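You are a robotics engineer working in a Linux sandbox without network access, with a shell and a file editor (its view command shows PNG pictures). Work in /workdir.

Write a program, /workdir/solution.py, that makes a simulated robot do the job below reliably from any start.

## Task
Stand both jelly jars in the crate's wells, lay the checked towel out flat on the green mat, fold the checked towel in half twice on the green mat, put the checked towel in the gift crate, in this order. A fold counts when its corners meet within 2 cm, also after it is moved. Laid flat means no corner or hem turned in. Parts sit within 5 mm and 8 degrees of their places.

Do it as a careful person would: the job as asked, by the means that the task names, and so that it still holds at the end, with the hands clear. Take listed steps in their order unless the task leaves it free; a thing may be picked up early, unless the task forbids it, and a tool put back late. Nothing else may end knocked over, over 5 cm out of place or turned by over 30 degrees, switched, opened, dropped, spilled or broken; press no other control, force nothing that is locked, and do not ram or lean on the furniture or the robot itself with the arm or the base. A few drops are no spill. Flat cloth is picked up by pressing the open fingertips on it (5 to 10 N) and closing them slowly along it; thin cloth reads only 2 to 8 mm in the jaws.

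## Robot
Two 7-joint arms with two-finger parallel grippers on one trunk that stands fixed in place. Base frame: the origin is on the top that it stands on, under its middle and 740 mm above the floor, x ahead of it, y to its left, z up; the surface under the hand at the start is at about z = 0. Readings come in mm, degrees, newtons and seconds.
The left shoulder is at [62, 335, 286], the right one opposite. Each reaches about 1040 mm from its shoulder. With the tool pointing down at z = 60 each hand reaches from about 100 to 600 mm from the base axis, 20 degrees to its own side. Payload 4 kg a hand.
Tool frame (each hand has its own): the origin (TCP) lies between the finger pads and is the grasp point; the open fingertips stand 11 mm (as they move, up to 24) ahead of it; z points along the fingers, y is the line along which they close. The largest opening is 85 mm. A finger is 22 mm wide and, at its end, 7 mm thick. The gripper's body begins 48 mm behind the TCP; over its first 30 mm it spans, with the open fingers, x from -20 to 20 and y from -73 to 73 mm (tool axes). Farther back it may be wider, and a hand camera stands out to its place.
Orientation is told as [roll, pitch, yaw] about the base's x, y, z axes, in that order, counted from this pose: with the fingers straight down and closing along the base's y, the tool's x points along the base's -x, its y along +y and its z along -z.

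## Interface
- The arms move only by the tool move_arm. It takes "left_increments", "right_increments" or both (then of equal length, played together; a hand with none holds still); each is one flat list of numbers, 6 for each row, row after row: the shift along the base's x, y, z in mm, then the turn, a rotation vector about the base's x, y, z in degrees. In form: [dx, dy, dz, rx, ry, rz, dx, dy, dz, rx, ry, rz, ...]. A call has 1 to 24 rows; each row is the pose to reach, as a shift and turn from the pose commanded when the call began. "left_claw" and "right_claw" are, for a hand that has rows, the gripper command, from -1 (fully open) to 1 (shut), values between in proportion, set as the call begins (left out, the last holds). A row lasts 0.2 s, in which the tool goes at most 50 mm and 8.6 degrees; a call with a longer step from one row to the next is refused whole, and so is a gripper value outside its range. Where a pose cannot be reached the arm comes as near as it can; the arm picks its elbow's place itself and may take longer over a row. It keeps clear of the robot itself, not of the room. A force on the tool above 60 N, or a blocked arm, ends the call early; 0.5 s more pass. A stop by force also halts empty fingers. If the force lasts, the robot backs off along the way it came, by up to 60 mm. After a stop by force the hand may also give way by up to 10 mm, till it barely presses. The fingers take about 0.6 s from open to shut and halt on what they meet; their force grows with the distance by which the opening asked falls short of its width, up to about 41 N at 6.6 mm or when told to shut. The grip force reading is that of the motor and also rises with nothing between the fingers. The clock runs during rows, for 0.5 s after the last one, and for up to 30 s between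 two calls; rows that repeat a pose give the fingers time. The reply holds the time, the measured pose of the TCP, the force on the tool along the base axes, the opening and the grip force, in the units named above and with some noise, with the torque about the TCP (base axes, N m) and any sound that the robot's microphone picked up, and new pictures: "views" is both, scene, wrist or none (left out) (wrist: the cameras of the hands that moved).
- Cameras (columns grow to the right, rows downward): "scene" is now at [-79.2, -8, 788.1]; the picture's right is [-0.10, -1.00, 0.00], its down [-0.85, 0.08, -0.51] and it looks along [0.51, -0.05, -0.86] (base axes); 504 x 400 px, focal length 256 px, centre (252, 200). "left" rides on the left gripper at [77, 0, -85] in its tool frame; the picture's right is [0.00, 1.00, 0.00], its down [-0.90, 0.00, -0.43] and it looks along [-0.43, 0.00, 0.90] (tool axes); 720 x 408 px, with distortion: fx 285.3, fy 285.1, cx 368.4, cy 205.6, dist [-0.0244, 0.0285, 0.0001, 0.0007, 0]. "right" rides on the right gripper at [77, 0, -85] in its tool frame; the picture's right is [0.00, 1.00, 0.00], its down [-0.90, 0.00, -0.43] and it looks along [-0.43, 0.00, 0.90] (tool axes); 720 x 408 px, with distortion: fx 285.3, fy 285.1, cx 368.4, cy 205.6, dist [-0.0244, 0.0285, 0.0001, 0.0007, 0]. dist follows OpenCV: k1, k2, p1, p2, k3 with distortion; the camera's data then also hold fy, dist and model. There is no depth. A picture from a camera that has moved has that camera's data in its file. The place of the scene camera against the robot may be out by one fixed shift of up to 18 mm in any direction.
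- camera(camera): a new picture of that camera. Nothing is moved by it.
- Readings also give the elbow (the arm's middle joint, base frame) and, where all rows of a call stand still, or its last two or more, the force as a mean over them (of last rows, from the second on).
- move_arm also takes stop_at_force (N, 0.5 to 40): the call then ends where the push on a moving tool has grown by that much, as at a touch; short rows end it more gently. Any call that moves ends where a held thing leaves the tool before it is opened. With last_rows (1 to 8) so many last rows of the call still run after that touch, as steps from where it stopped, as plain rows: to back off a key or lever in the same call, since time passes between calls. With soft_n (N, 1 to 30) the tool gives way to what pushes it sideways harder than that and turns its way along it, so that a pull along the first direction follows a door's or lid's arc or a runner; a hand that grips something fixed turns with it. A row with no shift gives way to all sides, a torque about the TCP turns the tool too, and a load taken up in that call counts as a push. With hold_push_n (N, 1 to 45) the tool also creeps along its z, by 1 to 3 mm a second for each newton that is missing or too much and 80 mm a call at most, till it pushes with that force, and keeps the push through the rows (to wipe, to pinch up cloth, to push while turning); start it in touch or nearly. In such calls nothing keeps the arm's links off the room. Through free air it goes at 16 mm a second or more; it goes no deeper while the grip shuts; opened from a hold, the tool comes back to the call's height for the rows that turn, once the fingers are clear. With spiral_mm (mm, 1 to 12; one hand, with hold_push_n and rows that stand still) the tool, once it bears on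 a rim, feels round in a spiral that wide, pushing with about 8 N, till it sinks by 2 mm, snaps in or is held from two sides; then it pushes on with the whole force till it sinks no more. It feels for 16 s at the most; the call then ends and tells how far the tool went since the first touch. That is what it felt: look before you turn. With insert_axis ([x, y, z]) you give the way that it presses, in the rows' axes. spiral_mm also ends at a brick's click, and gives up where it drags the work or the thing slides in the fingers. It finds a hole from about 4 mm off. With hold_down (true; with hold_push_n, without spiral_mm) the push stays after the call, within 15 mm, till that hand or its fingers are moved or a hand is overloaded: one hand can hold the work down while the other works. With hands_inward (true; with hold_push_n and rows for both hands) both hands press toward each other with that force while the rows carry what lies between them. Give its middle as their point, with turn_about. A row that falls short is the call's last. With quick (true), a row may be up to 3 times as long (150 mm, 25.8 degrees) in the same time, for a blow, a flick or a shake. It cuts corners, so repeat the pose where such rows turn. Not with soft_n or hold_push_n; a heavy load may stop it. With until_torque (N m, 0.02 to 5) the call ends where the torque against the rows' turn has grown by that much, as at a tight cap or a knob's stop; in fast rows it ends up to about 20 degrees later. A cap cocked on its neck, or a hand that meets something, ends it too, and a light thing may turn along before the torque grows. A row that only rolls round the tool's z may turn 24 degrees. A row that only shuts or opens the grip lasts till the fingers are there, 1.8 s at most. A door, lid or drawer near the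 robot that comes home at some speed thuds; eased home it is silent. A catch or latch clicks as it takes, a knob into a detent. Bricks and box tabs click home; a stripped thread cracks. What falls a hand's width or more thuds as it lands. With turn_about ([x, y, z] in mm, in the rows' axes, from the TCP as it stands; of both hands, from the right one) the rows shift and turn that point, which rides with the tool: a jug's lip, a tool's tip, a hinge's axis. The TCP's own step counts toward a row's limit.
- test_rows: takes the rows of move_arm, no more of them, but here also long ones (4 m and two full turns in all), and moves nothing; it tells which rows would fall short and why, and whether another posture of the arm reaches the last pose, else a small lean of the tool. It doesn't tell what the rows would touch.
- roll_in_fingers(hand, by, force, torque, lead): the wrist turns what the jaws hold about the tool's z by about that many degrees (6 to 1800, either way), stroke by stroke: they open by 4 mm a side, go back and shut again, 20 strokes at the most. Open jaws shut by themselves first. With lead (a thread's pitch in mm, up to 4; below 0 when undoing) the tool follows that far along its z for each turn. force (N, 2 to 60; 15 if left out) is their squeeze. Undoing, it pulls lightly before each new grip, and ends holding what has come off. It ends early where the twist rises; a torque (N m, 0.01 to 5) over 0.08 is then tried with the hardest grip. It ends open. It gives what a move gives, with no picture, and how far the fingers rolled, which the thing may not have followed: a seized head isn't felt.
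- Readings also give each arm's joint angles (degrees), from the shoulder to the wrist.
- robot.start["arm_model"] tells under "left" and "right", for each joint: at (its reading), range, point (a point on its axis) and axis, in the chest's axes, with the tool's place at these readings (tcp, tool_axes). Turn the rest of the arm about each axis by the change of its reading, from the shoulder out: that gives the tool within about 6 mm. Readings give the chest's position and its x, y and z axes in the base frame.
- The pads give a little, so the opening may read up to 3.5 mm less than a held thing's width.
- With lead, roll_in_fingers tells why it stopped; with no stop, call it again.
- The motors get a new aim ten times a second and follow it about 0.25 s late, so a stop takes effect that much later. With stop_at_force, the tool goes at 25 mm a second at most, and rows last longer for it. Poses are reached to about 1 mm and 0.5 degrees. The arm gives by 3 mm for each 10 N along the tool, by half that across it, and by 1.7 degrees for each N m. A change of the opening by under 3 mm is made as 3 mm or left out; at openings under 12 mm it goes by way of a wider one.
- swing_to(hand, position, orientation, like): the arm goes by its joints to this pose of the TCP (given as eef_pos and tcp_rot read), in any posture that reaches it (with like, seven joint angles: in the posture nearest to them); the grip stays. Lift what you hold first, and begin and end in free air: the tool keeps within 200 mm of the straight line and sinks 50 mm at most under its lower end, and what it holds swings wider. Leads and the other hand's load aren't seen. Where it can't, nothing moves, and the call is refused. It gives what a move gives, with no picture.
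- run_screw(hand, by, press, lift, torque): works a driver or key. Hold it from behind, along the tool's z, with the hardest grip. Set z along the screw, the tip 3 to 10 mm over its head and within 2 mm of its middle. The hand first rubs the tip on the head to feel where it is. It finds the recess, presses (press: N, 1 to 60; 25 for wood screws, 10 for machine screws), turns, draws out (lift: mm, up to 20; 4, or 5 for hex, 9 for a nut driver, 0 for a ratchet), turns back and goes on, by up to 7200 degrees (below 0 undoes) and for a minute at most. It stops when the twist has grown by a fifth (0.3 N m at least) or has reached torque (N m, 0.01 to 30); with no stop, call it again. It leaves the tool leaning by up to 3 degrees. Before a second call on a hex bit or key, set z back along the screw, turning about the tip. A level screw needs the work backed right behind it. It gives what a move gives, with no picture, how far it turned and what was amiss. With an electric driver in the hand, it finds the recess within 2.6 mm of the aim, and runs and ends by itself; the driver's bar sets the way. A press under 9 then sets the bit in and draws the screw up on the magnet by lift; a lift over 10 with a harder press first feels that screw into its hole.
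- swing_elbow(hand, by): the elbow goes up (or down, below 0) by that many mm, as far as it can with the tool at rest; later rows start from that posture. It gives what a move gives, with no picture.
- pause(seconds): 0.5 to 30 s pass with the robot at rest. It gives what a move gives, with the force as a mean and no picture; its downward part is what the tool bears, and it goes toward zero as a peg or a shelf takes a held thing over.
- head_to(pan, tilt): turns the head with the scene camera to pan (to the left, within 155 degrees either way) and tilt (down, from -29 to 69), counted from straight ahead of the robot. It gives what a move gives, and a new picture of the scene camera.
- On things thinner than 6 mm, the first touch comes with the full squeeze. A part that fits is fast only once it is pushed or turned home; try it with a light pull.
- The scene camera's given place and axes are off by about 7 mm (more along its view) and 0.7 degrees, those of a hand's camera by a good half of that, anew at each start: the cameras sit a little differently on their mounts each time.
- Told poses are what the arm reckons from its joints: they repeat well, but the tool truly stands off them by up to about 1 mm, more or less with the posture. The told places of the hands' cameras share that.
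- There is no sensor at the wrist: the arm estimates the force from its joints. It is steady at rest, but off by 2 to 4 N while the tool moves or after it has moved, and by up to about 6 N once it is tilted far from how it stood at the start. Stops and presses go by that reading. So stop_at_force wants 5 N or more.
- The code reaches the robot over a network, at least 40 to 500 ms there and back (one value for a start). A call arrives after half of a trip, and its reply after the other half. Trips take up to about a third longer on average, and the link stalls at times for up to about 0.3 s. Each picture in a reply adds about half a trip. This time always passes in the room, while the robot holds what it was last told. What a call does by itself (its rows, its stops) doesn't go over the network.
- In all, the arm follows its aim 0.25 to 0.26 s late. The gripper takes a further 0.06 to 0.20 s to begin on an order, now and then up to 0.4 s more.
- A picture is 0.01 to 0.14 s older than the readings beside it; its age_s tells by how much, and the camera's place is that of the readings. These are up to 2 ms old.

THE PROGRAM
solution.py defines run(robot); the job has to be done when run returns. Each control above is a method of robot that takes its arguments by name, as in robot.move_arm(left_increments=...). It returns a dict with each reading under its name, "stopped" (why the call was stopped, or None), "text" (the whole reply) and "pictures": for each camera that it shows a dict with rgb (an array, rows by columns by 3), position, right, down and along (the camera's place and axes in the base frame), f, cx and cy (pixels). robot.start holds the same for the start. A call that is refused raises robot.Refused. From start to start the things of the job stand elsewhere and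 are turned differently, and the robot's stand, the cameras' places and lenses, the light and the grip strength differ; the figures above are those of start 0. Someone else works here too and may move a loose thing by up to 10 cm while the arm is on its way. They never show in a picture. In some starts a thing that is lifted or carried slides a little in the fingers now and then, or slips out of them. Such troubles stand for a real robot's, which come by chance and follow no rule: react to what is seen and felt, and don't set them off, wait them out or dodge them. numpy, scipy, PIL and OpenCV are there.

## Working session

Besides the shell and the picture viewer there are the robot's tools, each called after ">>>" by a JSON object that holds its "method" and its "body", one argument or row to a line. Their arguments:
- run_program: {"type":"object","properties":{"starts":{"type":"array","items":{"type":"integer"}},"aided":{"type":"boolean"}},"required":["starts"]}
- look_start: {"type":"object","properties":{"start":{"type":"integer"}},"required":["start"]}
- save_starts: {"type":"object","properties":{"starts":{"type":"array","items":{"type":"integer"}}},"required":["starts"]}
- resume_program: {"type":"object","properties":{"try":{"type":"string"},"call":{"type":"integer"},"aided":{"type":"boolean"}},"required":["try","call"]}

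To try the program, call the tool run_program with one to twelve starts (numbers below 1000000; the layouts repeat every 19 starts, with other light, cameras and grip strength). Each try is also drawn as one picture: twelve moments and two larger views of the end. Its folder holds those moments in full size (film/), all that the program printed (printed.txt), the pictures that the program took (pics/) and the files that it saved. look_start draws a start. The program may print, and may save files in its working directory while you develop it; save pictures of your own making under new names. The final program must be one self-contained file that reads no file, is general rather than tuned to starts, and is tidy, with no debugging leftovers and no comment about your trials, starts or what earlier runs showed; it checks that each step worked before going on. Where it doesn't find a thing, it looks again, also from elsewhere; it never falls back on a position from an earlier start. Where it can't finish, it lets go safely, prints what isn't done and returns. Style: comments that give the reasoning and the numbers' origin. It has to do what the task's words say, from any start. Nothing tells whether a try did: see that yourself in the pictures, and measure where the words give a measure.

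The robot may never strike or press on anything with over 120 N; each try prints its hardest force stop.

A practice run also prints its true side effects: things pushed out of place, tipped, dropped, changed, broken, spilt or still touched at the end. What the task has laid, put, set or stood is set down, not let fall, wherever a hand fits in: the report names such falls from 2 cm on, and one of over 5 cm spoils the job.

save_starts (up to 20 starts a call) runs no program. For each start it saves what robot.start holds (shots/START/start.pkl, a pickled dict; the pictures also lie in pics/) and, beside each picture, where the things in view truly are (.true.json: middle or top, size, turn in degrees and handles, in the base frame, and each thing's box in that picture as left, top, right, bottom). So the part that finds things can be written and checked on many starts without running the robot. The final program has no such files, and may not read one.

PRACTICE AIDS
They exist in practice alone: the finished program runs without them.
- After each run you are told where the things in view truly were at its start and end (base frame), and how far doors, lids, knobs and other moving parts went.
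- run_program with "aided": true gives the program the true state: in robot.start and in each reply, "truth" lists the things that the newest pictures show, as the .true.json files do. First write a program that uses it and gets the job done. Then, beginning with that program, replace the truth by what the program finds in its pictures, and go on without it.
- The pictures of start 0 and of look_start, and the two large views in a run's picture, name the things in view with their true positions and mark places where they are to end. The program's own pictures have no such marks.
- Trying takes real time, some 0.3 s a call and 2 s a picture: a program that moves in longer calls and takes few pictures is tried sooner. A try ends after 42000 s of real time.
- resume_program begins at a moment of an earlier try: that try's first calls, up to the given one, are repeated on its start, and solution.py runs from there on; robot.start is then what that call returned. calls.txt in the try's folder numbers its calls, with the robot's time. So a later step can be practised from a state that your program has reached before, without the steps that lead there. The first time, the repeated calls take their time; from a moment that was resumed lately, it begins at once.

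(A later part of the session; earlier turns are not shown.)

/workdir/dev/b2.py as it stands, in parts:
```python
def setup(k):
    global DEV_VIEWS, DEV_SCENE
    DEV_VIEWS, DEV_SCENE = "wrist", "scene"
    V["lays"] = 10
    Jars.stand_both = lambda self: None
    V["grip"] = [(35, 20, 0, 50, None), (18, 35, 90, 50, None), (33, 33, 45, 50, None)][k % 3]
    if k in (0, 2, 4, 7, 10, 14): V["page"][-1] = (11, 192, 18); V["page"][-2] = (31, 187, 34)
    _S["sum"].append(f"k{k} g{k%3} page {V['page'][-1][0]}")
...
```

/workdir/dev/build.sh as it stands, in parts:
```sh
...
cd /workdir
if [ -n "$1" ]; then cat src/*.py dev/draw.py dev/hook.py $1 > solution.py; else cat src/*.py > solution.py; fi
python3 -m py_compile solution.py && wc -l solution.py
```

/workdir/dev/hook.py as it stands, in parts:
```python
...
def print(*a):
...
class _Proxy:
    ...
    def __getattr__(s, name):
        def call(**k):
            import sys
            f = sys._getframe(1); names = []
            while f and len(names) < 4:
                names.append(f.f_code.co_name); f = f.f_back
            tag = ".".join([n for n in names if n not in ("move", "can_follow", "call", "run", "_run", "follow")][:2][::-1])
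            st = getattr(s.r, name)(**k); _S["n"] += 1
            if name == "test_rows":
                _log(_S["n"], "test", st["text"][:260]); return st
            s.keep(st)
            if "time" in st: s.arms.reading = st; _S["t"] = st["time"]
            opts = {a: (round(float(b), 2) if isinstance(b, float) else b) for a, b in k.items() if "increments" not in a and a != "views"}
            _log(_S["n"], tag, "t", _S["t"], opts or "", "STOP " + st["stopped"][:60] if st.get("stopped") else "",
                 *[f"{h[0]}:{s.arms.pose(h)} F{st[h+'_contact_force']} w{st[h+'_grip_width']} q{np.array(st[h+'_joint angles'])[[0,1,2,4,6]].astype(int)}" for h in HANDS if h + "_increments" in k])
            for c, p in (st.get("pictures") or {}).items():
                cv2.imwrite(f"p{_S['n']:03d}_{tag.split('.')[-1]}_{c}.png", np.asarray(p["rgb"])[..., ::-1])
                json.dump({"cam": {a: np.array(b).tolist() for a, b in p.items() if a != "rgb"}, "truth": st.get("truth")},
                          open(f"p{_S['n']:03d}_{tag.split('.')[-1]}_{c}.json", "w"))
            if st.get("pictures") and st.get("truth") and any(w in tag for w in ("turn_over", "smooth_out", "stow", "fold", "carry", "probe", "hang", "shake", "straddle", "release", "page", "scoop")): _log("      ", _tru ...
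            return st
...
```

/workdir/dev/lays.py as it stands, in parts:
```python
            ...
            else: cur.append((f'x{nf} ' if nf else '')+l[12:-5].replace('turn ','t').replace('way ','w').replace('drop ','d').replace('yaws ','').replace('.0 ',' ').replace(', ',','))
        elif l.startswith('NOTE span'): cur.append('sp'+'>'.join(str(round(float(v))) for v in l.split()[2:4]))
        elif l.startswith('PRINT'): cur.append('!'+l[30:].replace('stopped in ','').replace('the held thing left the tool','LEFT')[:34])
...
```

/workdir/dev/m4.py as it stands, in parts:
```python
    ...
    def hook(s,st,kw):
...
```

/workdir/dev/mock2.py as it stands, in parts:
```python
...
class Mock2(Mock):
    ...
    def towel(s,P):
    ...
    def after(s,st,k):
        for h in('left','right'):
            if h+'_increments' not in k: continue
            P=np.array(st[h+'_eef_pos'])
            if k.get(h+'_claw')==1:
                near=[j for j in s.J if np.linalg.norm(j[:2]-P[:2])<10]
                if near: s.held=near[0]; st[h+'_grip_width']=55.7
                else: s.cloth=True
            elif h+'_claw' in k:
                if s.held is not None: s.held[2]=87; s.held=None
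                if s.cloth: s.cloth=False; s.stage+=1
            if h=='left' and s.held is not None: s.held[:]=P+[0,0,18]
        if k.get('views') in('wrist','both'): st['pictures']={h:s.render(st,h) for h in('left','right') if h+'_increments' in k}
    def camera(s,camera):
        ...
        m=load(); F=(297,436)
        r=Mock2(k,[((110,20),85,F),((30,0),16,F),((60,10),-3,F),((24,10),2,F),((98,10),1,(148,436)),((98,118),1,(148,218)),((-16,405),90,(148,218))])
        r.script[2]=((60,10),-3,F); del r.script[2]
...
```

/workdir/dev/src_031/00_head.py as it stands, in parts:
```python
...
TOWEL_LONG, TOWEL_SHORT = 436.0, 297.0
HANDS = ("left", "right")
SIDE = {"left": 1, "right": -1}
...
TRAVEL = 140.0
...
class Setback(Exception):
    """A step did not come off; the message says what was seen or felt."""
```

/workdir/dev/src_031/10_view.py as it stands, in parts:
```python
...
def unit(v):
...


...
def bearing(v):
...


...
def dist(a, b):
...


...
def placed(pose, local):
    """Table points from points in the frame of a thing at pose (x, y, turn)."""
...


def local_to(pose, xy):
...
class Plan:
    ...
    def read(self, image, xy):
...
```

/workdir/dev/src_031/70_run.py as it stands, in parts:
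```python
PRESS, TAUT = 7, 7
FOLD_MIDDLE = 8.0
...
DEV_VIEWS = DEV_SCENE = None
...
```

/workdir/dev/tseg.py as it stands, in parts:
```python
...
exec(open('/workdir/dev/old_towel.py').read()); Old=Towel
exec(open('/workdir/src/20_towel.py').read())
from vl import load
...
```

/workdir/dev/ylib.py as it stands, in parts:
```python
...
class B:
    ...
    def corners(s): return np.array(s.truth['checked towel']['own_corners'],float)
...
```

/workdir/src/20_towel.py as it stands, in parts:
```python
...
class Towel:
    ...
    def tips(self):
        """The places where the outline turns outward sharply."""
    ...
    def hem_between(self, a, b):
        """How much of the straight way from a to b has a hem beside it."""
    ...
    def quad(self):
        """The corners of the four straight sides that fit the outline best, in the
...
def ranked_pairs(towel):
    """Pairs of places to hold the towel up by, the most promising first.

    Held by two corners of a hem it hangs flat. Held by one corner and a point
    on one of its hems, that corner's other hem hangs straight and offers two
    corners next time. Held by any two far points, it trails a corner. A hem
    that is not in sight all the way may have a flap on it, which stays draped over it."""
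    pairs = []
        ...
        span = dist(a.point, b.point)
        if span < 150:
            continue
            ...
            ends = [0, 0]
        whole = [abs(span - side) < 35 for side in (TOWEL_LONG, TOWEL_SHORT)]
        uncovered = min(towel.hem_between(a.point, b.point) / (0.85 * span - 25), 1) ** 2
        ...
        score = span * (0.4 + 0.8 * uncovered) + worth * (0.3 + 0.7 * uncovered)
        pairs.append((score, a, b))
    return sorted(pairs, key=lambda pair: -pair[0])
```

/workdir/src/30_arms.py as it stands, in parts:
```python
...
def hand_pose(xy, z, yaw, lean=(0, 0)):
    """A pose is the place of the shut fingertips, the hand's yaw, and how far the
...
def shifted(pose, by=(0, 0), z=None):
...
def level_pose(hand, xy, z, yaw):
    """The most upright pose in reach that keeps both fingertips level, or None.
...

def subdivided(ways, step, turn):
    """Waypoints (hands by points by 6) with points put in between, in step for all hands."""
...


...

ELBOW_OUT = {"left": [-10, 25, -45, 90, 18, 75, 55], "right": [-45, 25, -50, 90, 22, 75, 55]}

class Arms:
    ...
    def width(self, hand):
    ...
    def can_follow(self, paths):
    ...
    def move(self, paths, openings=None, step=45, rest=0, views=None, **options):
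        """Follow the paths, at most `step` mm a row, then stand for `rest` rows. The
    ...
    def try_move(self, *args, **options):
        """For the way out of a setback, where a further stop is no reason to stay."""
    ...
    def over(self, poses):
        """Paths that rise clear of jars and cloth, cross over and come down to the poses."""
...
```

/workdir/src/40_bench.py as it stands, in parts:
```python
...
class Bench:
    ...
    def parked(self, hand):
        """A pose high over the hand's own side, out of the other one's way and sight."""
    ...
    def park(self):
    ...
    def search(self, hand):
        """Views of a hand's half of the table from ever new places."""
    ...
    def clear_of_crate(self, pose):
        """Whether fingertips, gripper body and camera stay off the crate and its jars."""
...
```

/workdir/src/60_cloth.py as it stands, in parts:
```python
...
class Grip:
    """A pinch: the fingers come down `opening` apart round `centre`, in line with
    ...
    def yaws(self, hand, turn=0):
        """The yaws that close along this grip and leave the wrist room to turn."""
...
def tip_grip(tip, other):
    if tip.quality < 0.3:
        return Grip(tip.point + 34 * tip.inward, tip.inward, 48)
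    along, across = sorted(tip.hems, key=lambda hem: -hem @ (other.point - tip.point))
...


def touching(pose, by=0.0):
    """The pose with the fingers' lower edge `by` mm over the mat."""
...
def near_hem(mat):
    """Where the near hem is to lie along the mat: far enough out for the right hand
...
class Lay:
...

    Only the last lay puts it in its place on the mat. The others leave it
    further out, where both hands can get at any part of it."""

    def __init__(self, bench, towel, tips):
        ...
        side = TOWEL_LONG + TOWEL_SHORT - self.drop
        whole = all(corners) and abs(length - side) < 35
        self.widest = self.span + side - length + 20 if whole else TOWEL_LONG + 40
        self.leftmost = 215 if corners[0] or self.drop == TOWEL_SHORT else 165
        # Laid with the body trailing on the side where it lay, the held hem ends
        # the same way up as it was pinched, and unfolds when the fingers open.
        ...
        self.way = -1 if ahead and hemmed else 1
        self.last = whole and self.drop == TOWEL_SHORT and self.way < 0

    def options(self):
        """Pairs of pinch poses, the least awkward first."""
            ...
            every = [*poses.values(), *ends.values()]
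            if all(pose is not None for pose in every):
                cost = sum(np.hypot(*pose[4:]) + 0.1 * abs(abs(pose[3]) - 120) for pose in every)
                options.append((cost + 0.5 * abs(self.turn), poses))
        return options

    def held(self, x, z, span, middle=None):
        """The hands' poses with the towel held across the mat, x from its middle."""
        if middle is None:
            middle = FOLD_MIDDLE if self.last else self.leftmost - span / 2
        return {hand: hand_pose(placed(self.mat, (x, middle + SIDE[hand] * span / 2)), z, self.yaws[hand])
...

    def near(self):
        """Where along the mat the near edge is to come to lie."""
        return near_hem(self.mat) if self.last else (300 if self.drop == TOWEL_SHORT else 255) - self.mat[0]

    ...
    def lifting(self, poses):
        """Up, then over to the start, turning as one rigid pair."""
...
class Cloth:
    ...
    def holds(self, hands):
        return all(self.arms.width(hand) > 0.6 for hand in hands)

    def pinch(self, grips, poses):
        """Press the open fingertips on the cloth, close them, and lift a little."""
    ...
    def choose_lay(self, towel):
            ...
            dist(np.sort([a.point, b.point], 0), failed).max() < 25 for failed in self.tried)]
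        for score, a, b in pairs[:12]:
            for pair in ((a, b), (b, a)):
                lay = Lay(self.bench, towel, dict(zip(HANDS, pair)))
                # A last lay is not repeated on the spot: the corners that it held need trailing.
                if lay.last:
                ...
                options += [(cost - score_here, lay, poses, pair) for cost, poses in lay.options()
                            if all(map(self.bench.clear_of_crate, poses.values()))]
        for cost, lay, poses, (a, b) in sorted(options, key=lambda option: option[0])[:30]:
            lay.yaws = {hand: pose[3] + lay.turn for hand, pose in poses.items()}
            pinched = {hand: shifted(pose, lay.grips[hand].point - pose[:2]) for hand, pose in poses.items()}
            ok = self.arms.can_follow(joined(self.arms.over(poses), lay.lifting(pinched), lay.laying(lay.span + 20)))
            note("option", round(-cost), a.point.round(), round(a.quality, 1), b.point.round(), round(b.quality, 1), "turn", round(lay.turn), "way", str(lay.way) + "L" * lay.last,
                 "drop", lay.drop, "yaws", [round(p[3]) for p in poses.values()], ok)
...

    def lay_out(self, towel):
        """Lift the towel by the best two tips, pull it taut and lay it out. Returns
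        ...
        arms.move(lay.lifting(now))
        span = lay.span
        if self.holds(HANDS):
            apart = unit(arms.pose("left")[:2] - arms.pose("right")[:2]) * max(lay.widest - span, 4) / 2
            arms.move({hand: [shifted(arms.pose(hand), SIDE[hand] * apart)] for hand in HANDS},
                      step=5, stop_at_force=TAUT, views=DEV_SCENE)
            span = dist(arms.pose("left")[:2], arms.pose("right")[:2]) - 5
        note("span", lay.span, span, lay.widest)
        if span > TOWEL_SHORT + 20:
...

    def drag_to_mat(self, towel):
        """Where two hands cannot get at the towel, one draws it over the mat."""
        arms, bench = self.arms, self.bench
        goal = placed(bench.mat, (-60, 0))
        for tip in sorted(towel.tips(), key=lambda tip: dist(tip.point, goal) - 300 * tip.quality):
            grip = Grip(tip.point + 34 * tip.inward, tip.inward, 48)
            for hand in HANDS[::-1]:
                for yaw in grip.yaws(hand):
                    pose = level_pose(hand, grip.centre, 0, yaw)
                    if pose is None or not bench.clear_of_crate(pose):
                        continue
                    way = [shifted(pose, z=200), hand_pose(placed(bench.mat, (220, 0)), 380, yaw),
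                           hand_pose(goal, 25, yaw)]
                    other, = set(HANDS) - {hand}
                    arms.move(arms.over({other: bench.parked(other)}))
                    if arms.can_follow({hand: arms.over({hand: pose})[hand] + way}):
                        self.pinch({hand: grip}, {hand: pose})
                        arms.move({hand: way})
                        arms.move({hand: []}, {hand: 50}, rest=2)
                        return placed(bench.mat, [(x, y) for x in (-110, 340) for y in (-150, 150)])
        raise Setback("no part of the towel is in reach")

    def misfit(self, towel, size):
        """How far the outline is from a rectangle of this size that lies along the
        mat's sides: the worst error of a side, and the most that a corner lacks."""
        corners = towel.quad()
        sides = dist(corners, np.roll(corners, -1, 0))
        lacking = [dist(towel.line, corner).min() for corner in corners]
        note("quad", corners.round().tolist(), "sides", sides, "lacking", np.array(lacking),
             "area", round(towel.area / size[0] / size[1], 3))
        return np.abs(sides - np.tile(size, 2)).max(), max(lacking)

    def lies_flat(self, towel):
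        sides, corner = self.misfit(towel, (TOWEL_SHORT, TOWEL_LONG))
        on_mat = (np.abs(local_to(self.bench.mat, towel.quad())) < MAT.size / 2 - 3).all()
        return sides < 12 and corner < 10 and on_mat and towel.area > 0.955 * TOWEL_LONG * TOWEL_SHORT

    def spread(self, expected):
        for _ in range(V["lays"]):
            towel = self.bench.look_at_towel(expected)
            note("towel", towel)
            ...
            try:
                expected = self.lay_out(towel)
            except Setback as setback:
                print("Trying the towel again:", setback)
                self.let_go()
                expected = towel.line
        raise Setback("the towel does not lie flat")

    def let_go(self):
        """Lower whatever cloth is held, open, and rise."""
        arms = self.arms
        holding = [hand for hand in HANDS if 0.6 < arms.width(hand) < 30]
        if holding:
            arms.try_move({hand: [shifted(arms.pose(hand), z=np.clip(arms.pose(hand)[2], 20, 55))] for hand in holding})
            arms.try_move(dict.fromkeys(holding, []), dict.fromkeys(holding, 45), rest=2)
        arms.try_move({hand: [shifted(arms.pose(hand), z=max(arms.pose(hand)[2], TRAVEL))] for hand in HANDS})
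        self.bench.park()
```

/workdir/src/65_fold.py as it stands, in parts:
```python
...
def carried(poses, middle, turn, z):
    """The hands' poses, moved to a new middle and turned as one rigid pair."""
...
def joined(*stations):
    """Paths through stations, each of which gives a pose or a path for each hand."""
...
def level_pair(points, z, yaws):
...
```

View /workdir/view/a.png

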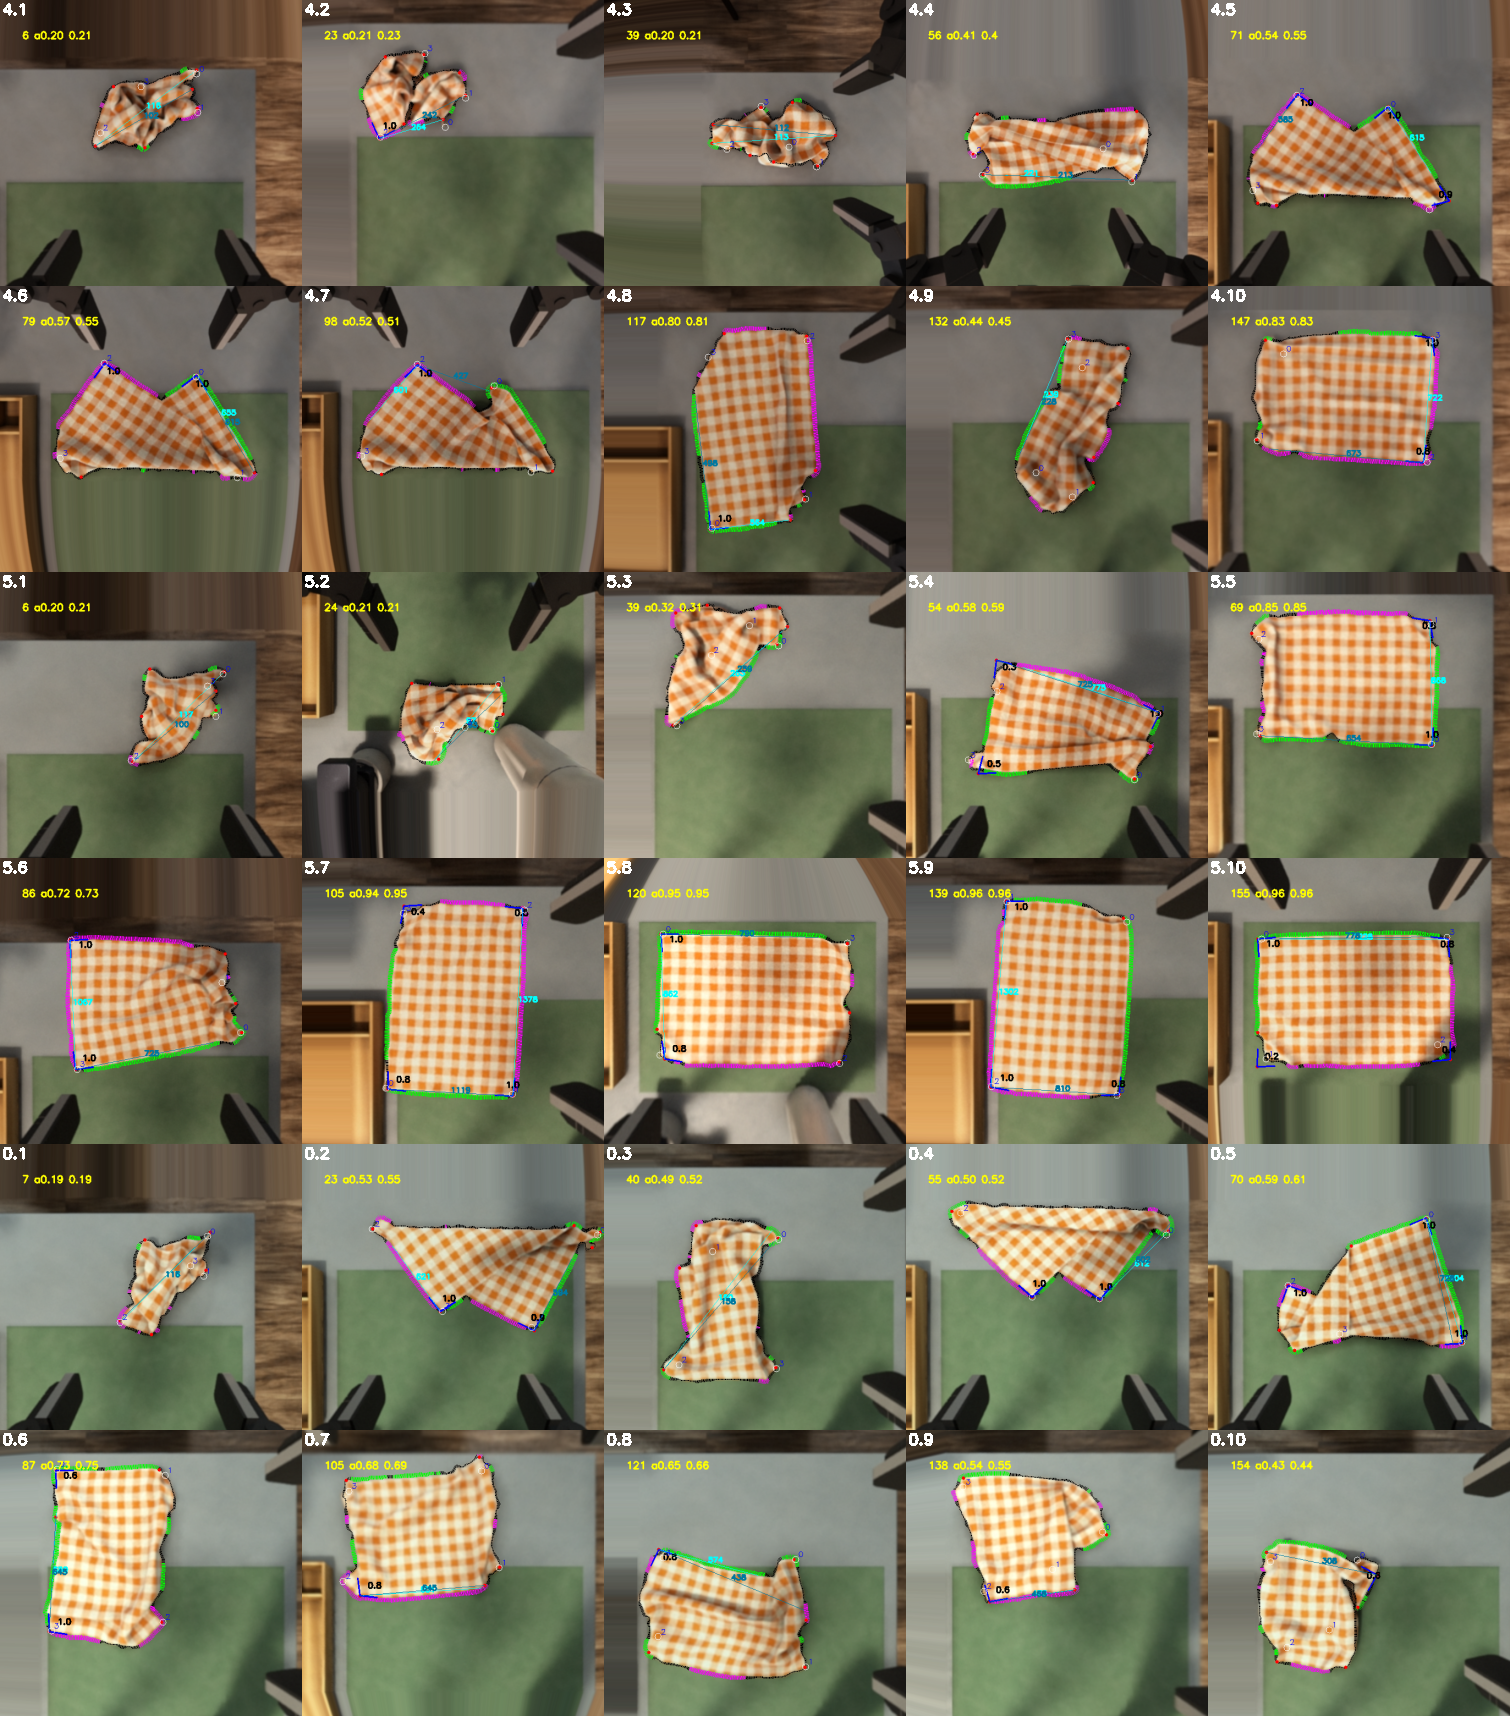

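```bash
cd /workdir; grep -h "lay_out t\|smooth_out t.*push_n': 5}" runs/036_start*/log.txt | grep -o " w[0-9.]*" | sort -k1.3n | uniq -c | head -12 | tr '\n' ';'
python3 - <<'E'
import re
s=open('src/20_towel.py').read()
a=s.index("        whole = [abs(span - side)"); b=s.index("        pairs.append((score, a, b))")
s=s[:a]+'''        long = span > TOWEL_SHORT + 35
        uncovered = min(towel.hem_between(a.point, b.point) / (0.85 * span - 25), 1) ** 2
        worth = max(ends) * (800 if long else 400) + min(ends) * (400 if span > TOWEL_SHORT - 35 else 100)
        score = span * (0.8 + 0.6 * uncovered) + worth * (0.3 + 0.7 * uncovered)
'''+s[b:]
s=s.replace("        if span < 150:","        if span < 190:")
open('src/20_towel.py','w').write(s)

s=open('src/30_arms.py').read()
s=s.replace('''def subdivided(''','''def gap_between(poses):
    """The room between the two hands, each taken as the balls of HAND_HULL."""
    left, right = (tcp + HAND_HULL[:, :3] @ axes.T for tcp, axes in map(tool_frame, poses.values()))
    return (dist(left[:, None], right) - HAND_HULL[:, 3:] - HAND_HULL[:, 3]).min()


def subdivided(''')
s=s.replace('''ELBOW_OUT = ''','''HAND_HULL = np.array([(0, 0, z, 48) for z in range(-90, -340, -40)]
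                     + [(0, y, -55, 25) for y in (-42, 0, 42)] + [(75, 0, -95, 30)], float)
ELBOW_OUT = ''')
open('src/30_arms.py','w').write(s)

s=open('src/60_cloth.py').read()
s=s.replace("return Grip(tip.point + 34 * tip.inward, tip.inward, 48)","return Grip(tip.point + 34 * tip.inward, tip.inward, 48, 0)")
s=s.replace('''    Only the last lay puts it in its place on the mat. The others leave it
    further out, where both hands can get at any part of it."""''','''    It is laid further out than its place on the mat, where both hands can get
    at any part of it, and from where it can be slid home."""''')
s=s.replace('''        whole = all(corners) and abs(length - side) < 35
        self.widest = self.span + side - length + 20 if whole else TOWEL_LONG + 40
        self.leftmost = 215 if corners[0] or self.drop == TOWEL_SHORT else 165
''','''        whole = all(corners) and length > TOWEL_SHORT - 35
        self.widest = min(self.span + side - length + 20 if whole else TOWEL_LONG, TOWEL_LONG)
        self.leftmost = 200 if corners[0] else 165
''')
s=s.replace("self.last = whole and self.drop == TOWEL_SHORT and self.way < 0","self.finishing = whole and self.drop == TOWEL_SHORT and self.way > 0")
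s=s.replace('''            if all(pose is not None for pose in every):
                cost = sum(np.hypot(*pose[4:]) + 0.1 * abs(abs(pose[3]) - 120) for pose in every)
                options.append((cost + 0.5 * abs(self.turn), poses))
''','''            if any(pose is None for pose in every):
                continue
            if min(map(gap_between, (poses, self.pinched(poses), self.held(0, 0, self.span)))) > 10:
                cost = sum(np.hypot(*pose[4:]) + 0.1 * abs(abs(pose[3]) - 120) for pose in every)
                options.append((cost + 0.5 * abs(self.turn), poses))
''')
s=s.replace('''    def held(self, x, z, span, middle=None):''','''    def pinched(self, poses):
        return {hand: shifted(pose, self.grips[hand].point - pose[:2]) for hand, pose in poses.items()}

    def held(self, x, z, span, middle=None):''')
s=s.replace("middle = FOLD_MIDDLE if self.last else self.leftmost - span / 2","middle = FOLD_MIDDLE if self.drop == TOWEL_SHORT else max(self.leftmost - span / 2, FOLD_MIDDLE)")
s=s.replace("return near_hem(self.mat) if self.last else (300 if self.drop == TOWEL_SHORT else 255) - self.mat[0]","return (300 if self.drop == TOWEL_SHORT else 255) - self.mat[0]")
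a=s.index("                # A last lay is not repeated"); b=s.index("                            if all(map(self.bench.clear_of_crate")
s=s[:a]+'''                options += [(0.6 * cost - score - 300 * lay.finishing, lay, poses, pair) for cost, poses in lay.options()
'''+s[b:]
s=s.replace('''            pinched = {hand: shifted(pose, lay.grips[hand].point - pose[:2]) for hand, pose in poses.items()}
''','').replace("lay.lifting(pinched)","lay.lifting(lay.pinched(poses))").replace('str(lay.way) + "L" * lay.last','str(lay.way) + "F" * int(lay.finishing)')
s=s.replace("for score, a, b in pairs[:12]:","for score, a, b in pairs[:16]:")
s=s.replace("self.arms.width(hand) > 0.6 for","self.arms.width(hand) > 1 for")
s=s.replace('''        span = lay.span
        if self.holds(HANDS):
            apart = unit(arms.pose("left")[:2] - arms.pose("right")[:2]) * max(lay.widest - span, 4) / 2
            arms.move({hand: [shifted(arms.pose(hand), SIDE[hand] * apart)] for hand in HANDS},
                      step=5, stop_at_force=TAUT, views=DEV_SCENE)
            span = dist(arms.pose("left")[:2], arms.pose("right")[:2]) - 5
''','''        apart = unit(arms.pose("left")[:2] - arms.pose("right")[:2]) * max(lay.widest - lay.span, 4) / 2
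        arms.move({hand: [shifted(arms.pose(hand), SIDE[hand] * apart)] for hand in HANDS},
                  step=5, stop_at_force=TAUT, views=DEV_SCENE)
        if not self.holds(HANDS):
            raise Setback("the towel slipped from the fingers")
        span = max(dist(arms.pose("left")[:2], arms.pose("right")[:2]) - 5, lay.span)
''')
a=s.index("    def drag_to_mat("); b=s.index("    def misfit(")
s=s[:a]+'''    def drag_to_mat(self, towel):
        """Where two hands cannot get at the towel, one draws it out over the mat."""
        arms, bench = self.arms, self.bench
        middle = towel.line.mean(0)
        for tip in sorted(towel.tips(), key=lambda tip: -dist(tip.point, middle) - 300 * tip.quality):
            grip = Grip(tip.point + 34 * tip.inward, tip.inward, 48, 0)
            if any(dist(tip.point, failed).max() < 25 for failed in self.tried):
                continue
            for hand in HANDS[::-1]:
                for yaw in grip.yaws(hand):
                    pose = level_pose(hand, grip.centre, 0, yaw)
                    if pose is None or not bench.clear_of_crate(pose):
                        continue
                    if arms.can_follow(joined(arms.over({hand: pose}), self.trailing(hand, pose))):
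                        self.tried.append(np.array([tip.point] * 2))
                        self.pinch({hand: grip}, {hand: pose})
                        return self.trail(hand)
        self.tried.clear()
        raise Setback("no part of the towel is in reach")

    def trailing(self, hand, pose):
        """The way of one hand that lays the towel down in a line along the middle of the mat."""
        y = self.bench.mat[1] + 60
        return {hand: [shifted(pose, z=max(pose[2], 300)), hand_pose((260, y), 420, pose[3]),
                       hand_pose((640, y), 30, pose[3])]}

    def trail(self, hand):
        arms = self.arms
        other, = set(HANDS) - {hand}
        arms.move(arms.over({other: self.bench.parked(other)}))
        arms.move(self.trailing(hand, arms.pose(hand)), step=35)
        arms.move({hand: []}, {hand: 45}, rest=2)
        return [(x, self.bench.mat[1] + y) for x in (200, 680) for y in (-120, 240)]

    def can_slide(self, towel):
        """Whether the towel is all but flat, with a good long hem facing the robot and room to go."""
        right, _, _, left = local_to(self.bench.mat, towel.quad())
        good = [tip for tip in towel.tips() if tip.quality > 0.7]
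        return (towel.area > 0.86 * TOWEL_LONG * TOWEL_SHORT and abs(dist(left, right) - TOWEL_LONG) < 20
                and abs(bearing(left - right) - 90) < 15 and abs(left[1] + right[1]) / 2 < 70
                and near_hem(self.bench.mat) + 60 < min(left[0], right[0]) and max(left[0], right[0]) < 130
                and all(any(dist(tip.point, corner) < 15 for tip in good) for corner in towel.quad()[[0, 3]]))

    def slide_home(self, towel):
        """A pinch leaves the hem that it held tucked under. Fingertips pressed on the opposite hem
        slide the towel to its place, which rolls the tuck out, and they leave no mark themselves."""
        arms, mat = self.arms, self.bench.mat
        right, _, _, left = towel.quad()
        start = np.r_[(left + right) / 2, bearing(left - right) - 90]
        goal = np.r_[placed(mat, (near_hem(mat), FOLD_MIDDLE)), mat[2]]
        spots = {hand: (30, SIDE[hand] * (dist(left, right) / 2 - 38)) for hand in HANDS}
        ends = level_pair({hand: placed(goal, spots[hand]) for hand in HANDS}, 0,
                          {hand: 40 * SIDE[hand] for hand in HANDS})
        poses = {hand: hand_pose(placed(start, spots[hand]), 0, end[3], end[4:]) for hand, end in ends.items()}
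        arms.move(arms.over({hand: shifted(pose, z=70) for hand, pose in poses.items()}), dict.fromkeys(HANDS, 20))
        arms.move({hand: [touching(pose, 5)] for hand, pose in poses.items()}, step=35)
        arms.move({hand: [arms.pose(hand)] * 4 + [shifted(end, z=arms.pose(hand)[2])] for hand, end in ends.items()},
                  step=10, hold_push_n=PRESS, views=DEV_VIEWS)
        arms.move({hand: [shifted(arms.pose(hand), z=60)] for hand in HANDS}, step=30)
        return placed(goal, [(x, y) for x in (-30, TOWEL_SHORT + 25) for y in (-250, 250)])

'''+s[b:]
s=s.replace("                expected = self.lay_out(towel)\n","                expected = self.slide_home(towel) if self.can_slide(towel) else self.lay_out(towel)\n")
s=s.replace('''                self.let_go()
                expected = towel.line
''','''                expected = self.let_go() or towel.line
''')
a=s.index("    def let_go(self):")
s=s[:a]+'''    def let_go(self):
        """Lay down whatever cloth is held, away from the table's edges, open, and rise."""
        arms, expected = self.arms, None
        poses = {hand: arms.pose(hand) for hand in HANDS if 1 < arms.width(hand) < 15}
        try:
            if len(poses) == 1 and min(pose[2] for pose in poses.values()) > 60:
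                expected = self.trail(*poses)
            elif poses and min(pose[2] for pose in poses.values()) > 60:
                arms.move(joined(carried(poses, np.array([520, self.bench.mat[1] + FOLD_MIDDLE]), 0, 30)), step=35)
        except (Setback, arms.robot.Refused) as setback:
            print("Letting go here:", setback)
        if poses:
            arms.try_move(dict.fromkeys(poses, []), dict.fromkeys(poses, 45), rest=2)
        arms.try_move({hand: [shifted(arms.pose(hand), z=max(arms.pose(hand)[2], TRAVEL))] for hand in HANDS})
        self.bench.park()
        return expected

'''
open('src/60_cloth.py','w').write(s)
s=open('dev/hook.py').read()
s=s.replace('"smooth_out", "stow"','"smooth_out", "slide", "stow"'); open('dev/hook.py','w').write(s)
s=open('dev/lays.py').read()
s=s.replace("        elif l.startswith('NOTE span')","        elif 'slide_home' in l and 'push' in l: cur.append('SLIDE')\n        elif re.match(r'\\d+ \\S*trail t', l) and 'TRAIL' not in cur: cur.append('TRAIL')\n        elif l.startswith('NOTE quad') and float(l.split()[-1])>.9: cur.append('lack'+','.join(str(round(float(v))) for v in re.search(r'lacking \\[(.*?)\\]',l)[1].split()))\n        elif l.startswith('NOTE span')"); open('dev/lays.py','w').write(s)
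E
sed -i 's/V\["grip"\] = .*/V["grip"] = [(24, 35, 68, 50, None), (18, 35, 90, 50, None), (33, 33, 45, 50, None)][k % 3]/; s/V\["lays"\] = 10/V["lays"] = 9/' dev/b2.py
sed -i 's/((30,0),16,F)/((160,0),3,F)/' dev/mock2.py; grep -n "stage+=1" dev/mock2.py
python3 - <<'E'
s=open('/workdir/dev/mock2.py').read()
s=s.replace("        if k.get('views') in('wrist','both')","        if 'hold_push_n' in k and len(k.get('left_increments',[]))>90: s.stage+=1\n        if k.get('views') in('wrist','both')")
open('/workdir/dev/mock2.py','w').write(s)
E
dev/build.sh dev/b2.py; python3 dev/mock2.py 0 4 5 11
```

```text
      3  w0.0;      3  w0.5;      1  w0.8;      6  w1.2;      4  w1.5;      2  w1.7;      3  w1.9;     57  w2.0;     21  w2.1;    121  w2.3;    159  w2.4;     75  w2.5;45:                if s.cloth: s.cloth=False; s.stage+=1
1597 solution.py
k0 g0 page 11 | 0.17 | 0.99 | 0.99 | 0.99 | 0.47 | END 280 | sim 171s wall 9s
/tmp/tmpw63xf1kt
k4 g1 page 11 | 0.17 | 0.99 | 0.99 | 0.99 | 0.47 | END 257 | sim 172s wall 11s
/tmp/tmp0ddw0z06
k5 g2 page 3 | 0.19 | 0.99 | 0.99 | 0.99 | 0.47 | END 287 | sim 159s wall 9s
/tmp/tmp_7waxdkd
k11 g2 page 3 | 0.18 | 0.99 | 0.99 | 0.99 | 0.47 | END 277 | sim 174s wall 12s
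/tmp/tmp5k2dtmva
```

```bash
cd /workdir; grep "lay_out t\|smooth_out t.*push_n': 5}" runs/036_start*/log.txt | grep " w1.[0-7]\| w0" | sed 's/  */ /g; s/q\[[^]]*\]//g; s/F\[[^]]*\]//g; s/\[[^]]*\]//g' | cut -c9-150; grep -c slide_home /tmp/tmp5k2dtmva/log.txt
```

```text
_start1/log.txt:15 spread.lay_out t 54.1 {'stop_at_force': 7} STOP stopped in row 6 (left hand): the held thing left the tool; l:  w0.5  r:  w
_start1/log.txt:16 spread.lay_out t 59.3 l:  w0.5  r:  w2.4 
_start1/log.txt:17 lay_out.smooth_out t 61.1 {'hold_push_n': 5} l:  w0.5  r:  w2.4 
_start14/log.txt:66 spread.lay_out t 198.6 l:  w1.7  r:  w2.9 
_start14/log.txt:67 spread.lay_out t 200.2 {'stop_at_force': 7} l:  w1.7  r:  w2.9 
_start14/log.txt:68 spread.lay_out t 204.5 l:  w1.2  r:  w2.9 
_start14/log.txt:69 lay_out.smooth_out t 206.2 {'hold_push_n': 5} l:  w1.2  r:  w2.9 
_start14/log.txt:96 spread.lay_out t 279.6 l:  w1.2  r:  w2.3 
_start14/log.txt:97 spread.lay_out t 281.1 {'stop_at_force': 7} l:  w1.2  r:  w2.3 
_start14/log.txt:98 spread.lay_out t 285.2 l:  w1.2  r:  w2.3 
_start14/log.txt:99 lay_out.smooth_out t 287.0 {'hold_push_n': 5} l:  w1.2  r:  w2.3 
_start4/log.txt:125 spread.lay_out t 318.5 {'stop_at_force': 7} STOP stopped in row 7 (left hand): the held thing left the tool; l:  w0.0  r: 
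_start4/log.txt:126 spread.lay_out t 323.9 l:  w0.0  r:  w3.2 
_start4/log.txt:127 lay_out.smooth_out t 325.3 {'hold_push_n': 5} l:  w0.0  r:  w3.2 
_start5/log.txt:76 spread.lay_out t 210.0 STOP stopped in row 5 (left hand): the held thing left the tool; l:  w0.8  r:  w2.8 
_start5/log.txt:93 spread.lay_out t 258.1 l:  w2.8  r:  w1.5 
_start5/log.txt:94 spread.lay_out t 259.4 {'stop_at_force': 7} l:  w3.2  r:  w1.5 
_start5/log.txt:95 spread.lay_out t 264.9 l:  w3.2  r:  w1.5 
_start5/log.txt:96 lay_out.smooth_out t 266.3 {'hold_push_n': 5} l:  w3.2  r:  w1.5 
4
```

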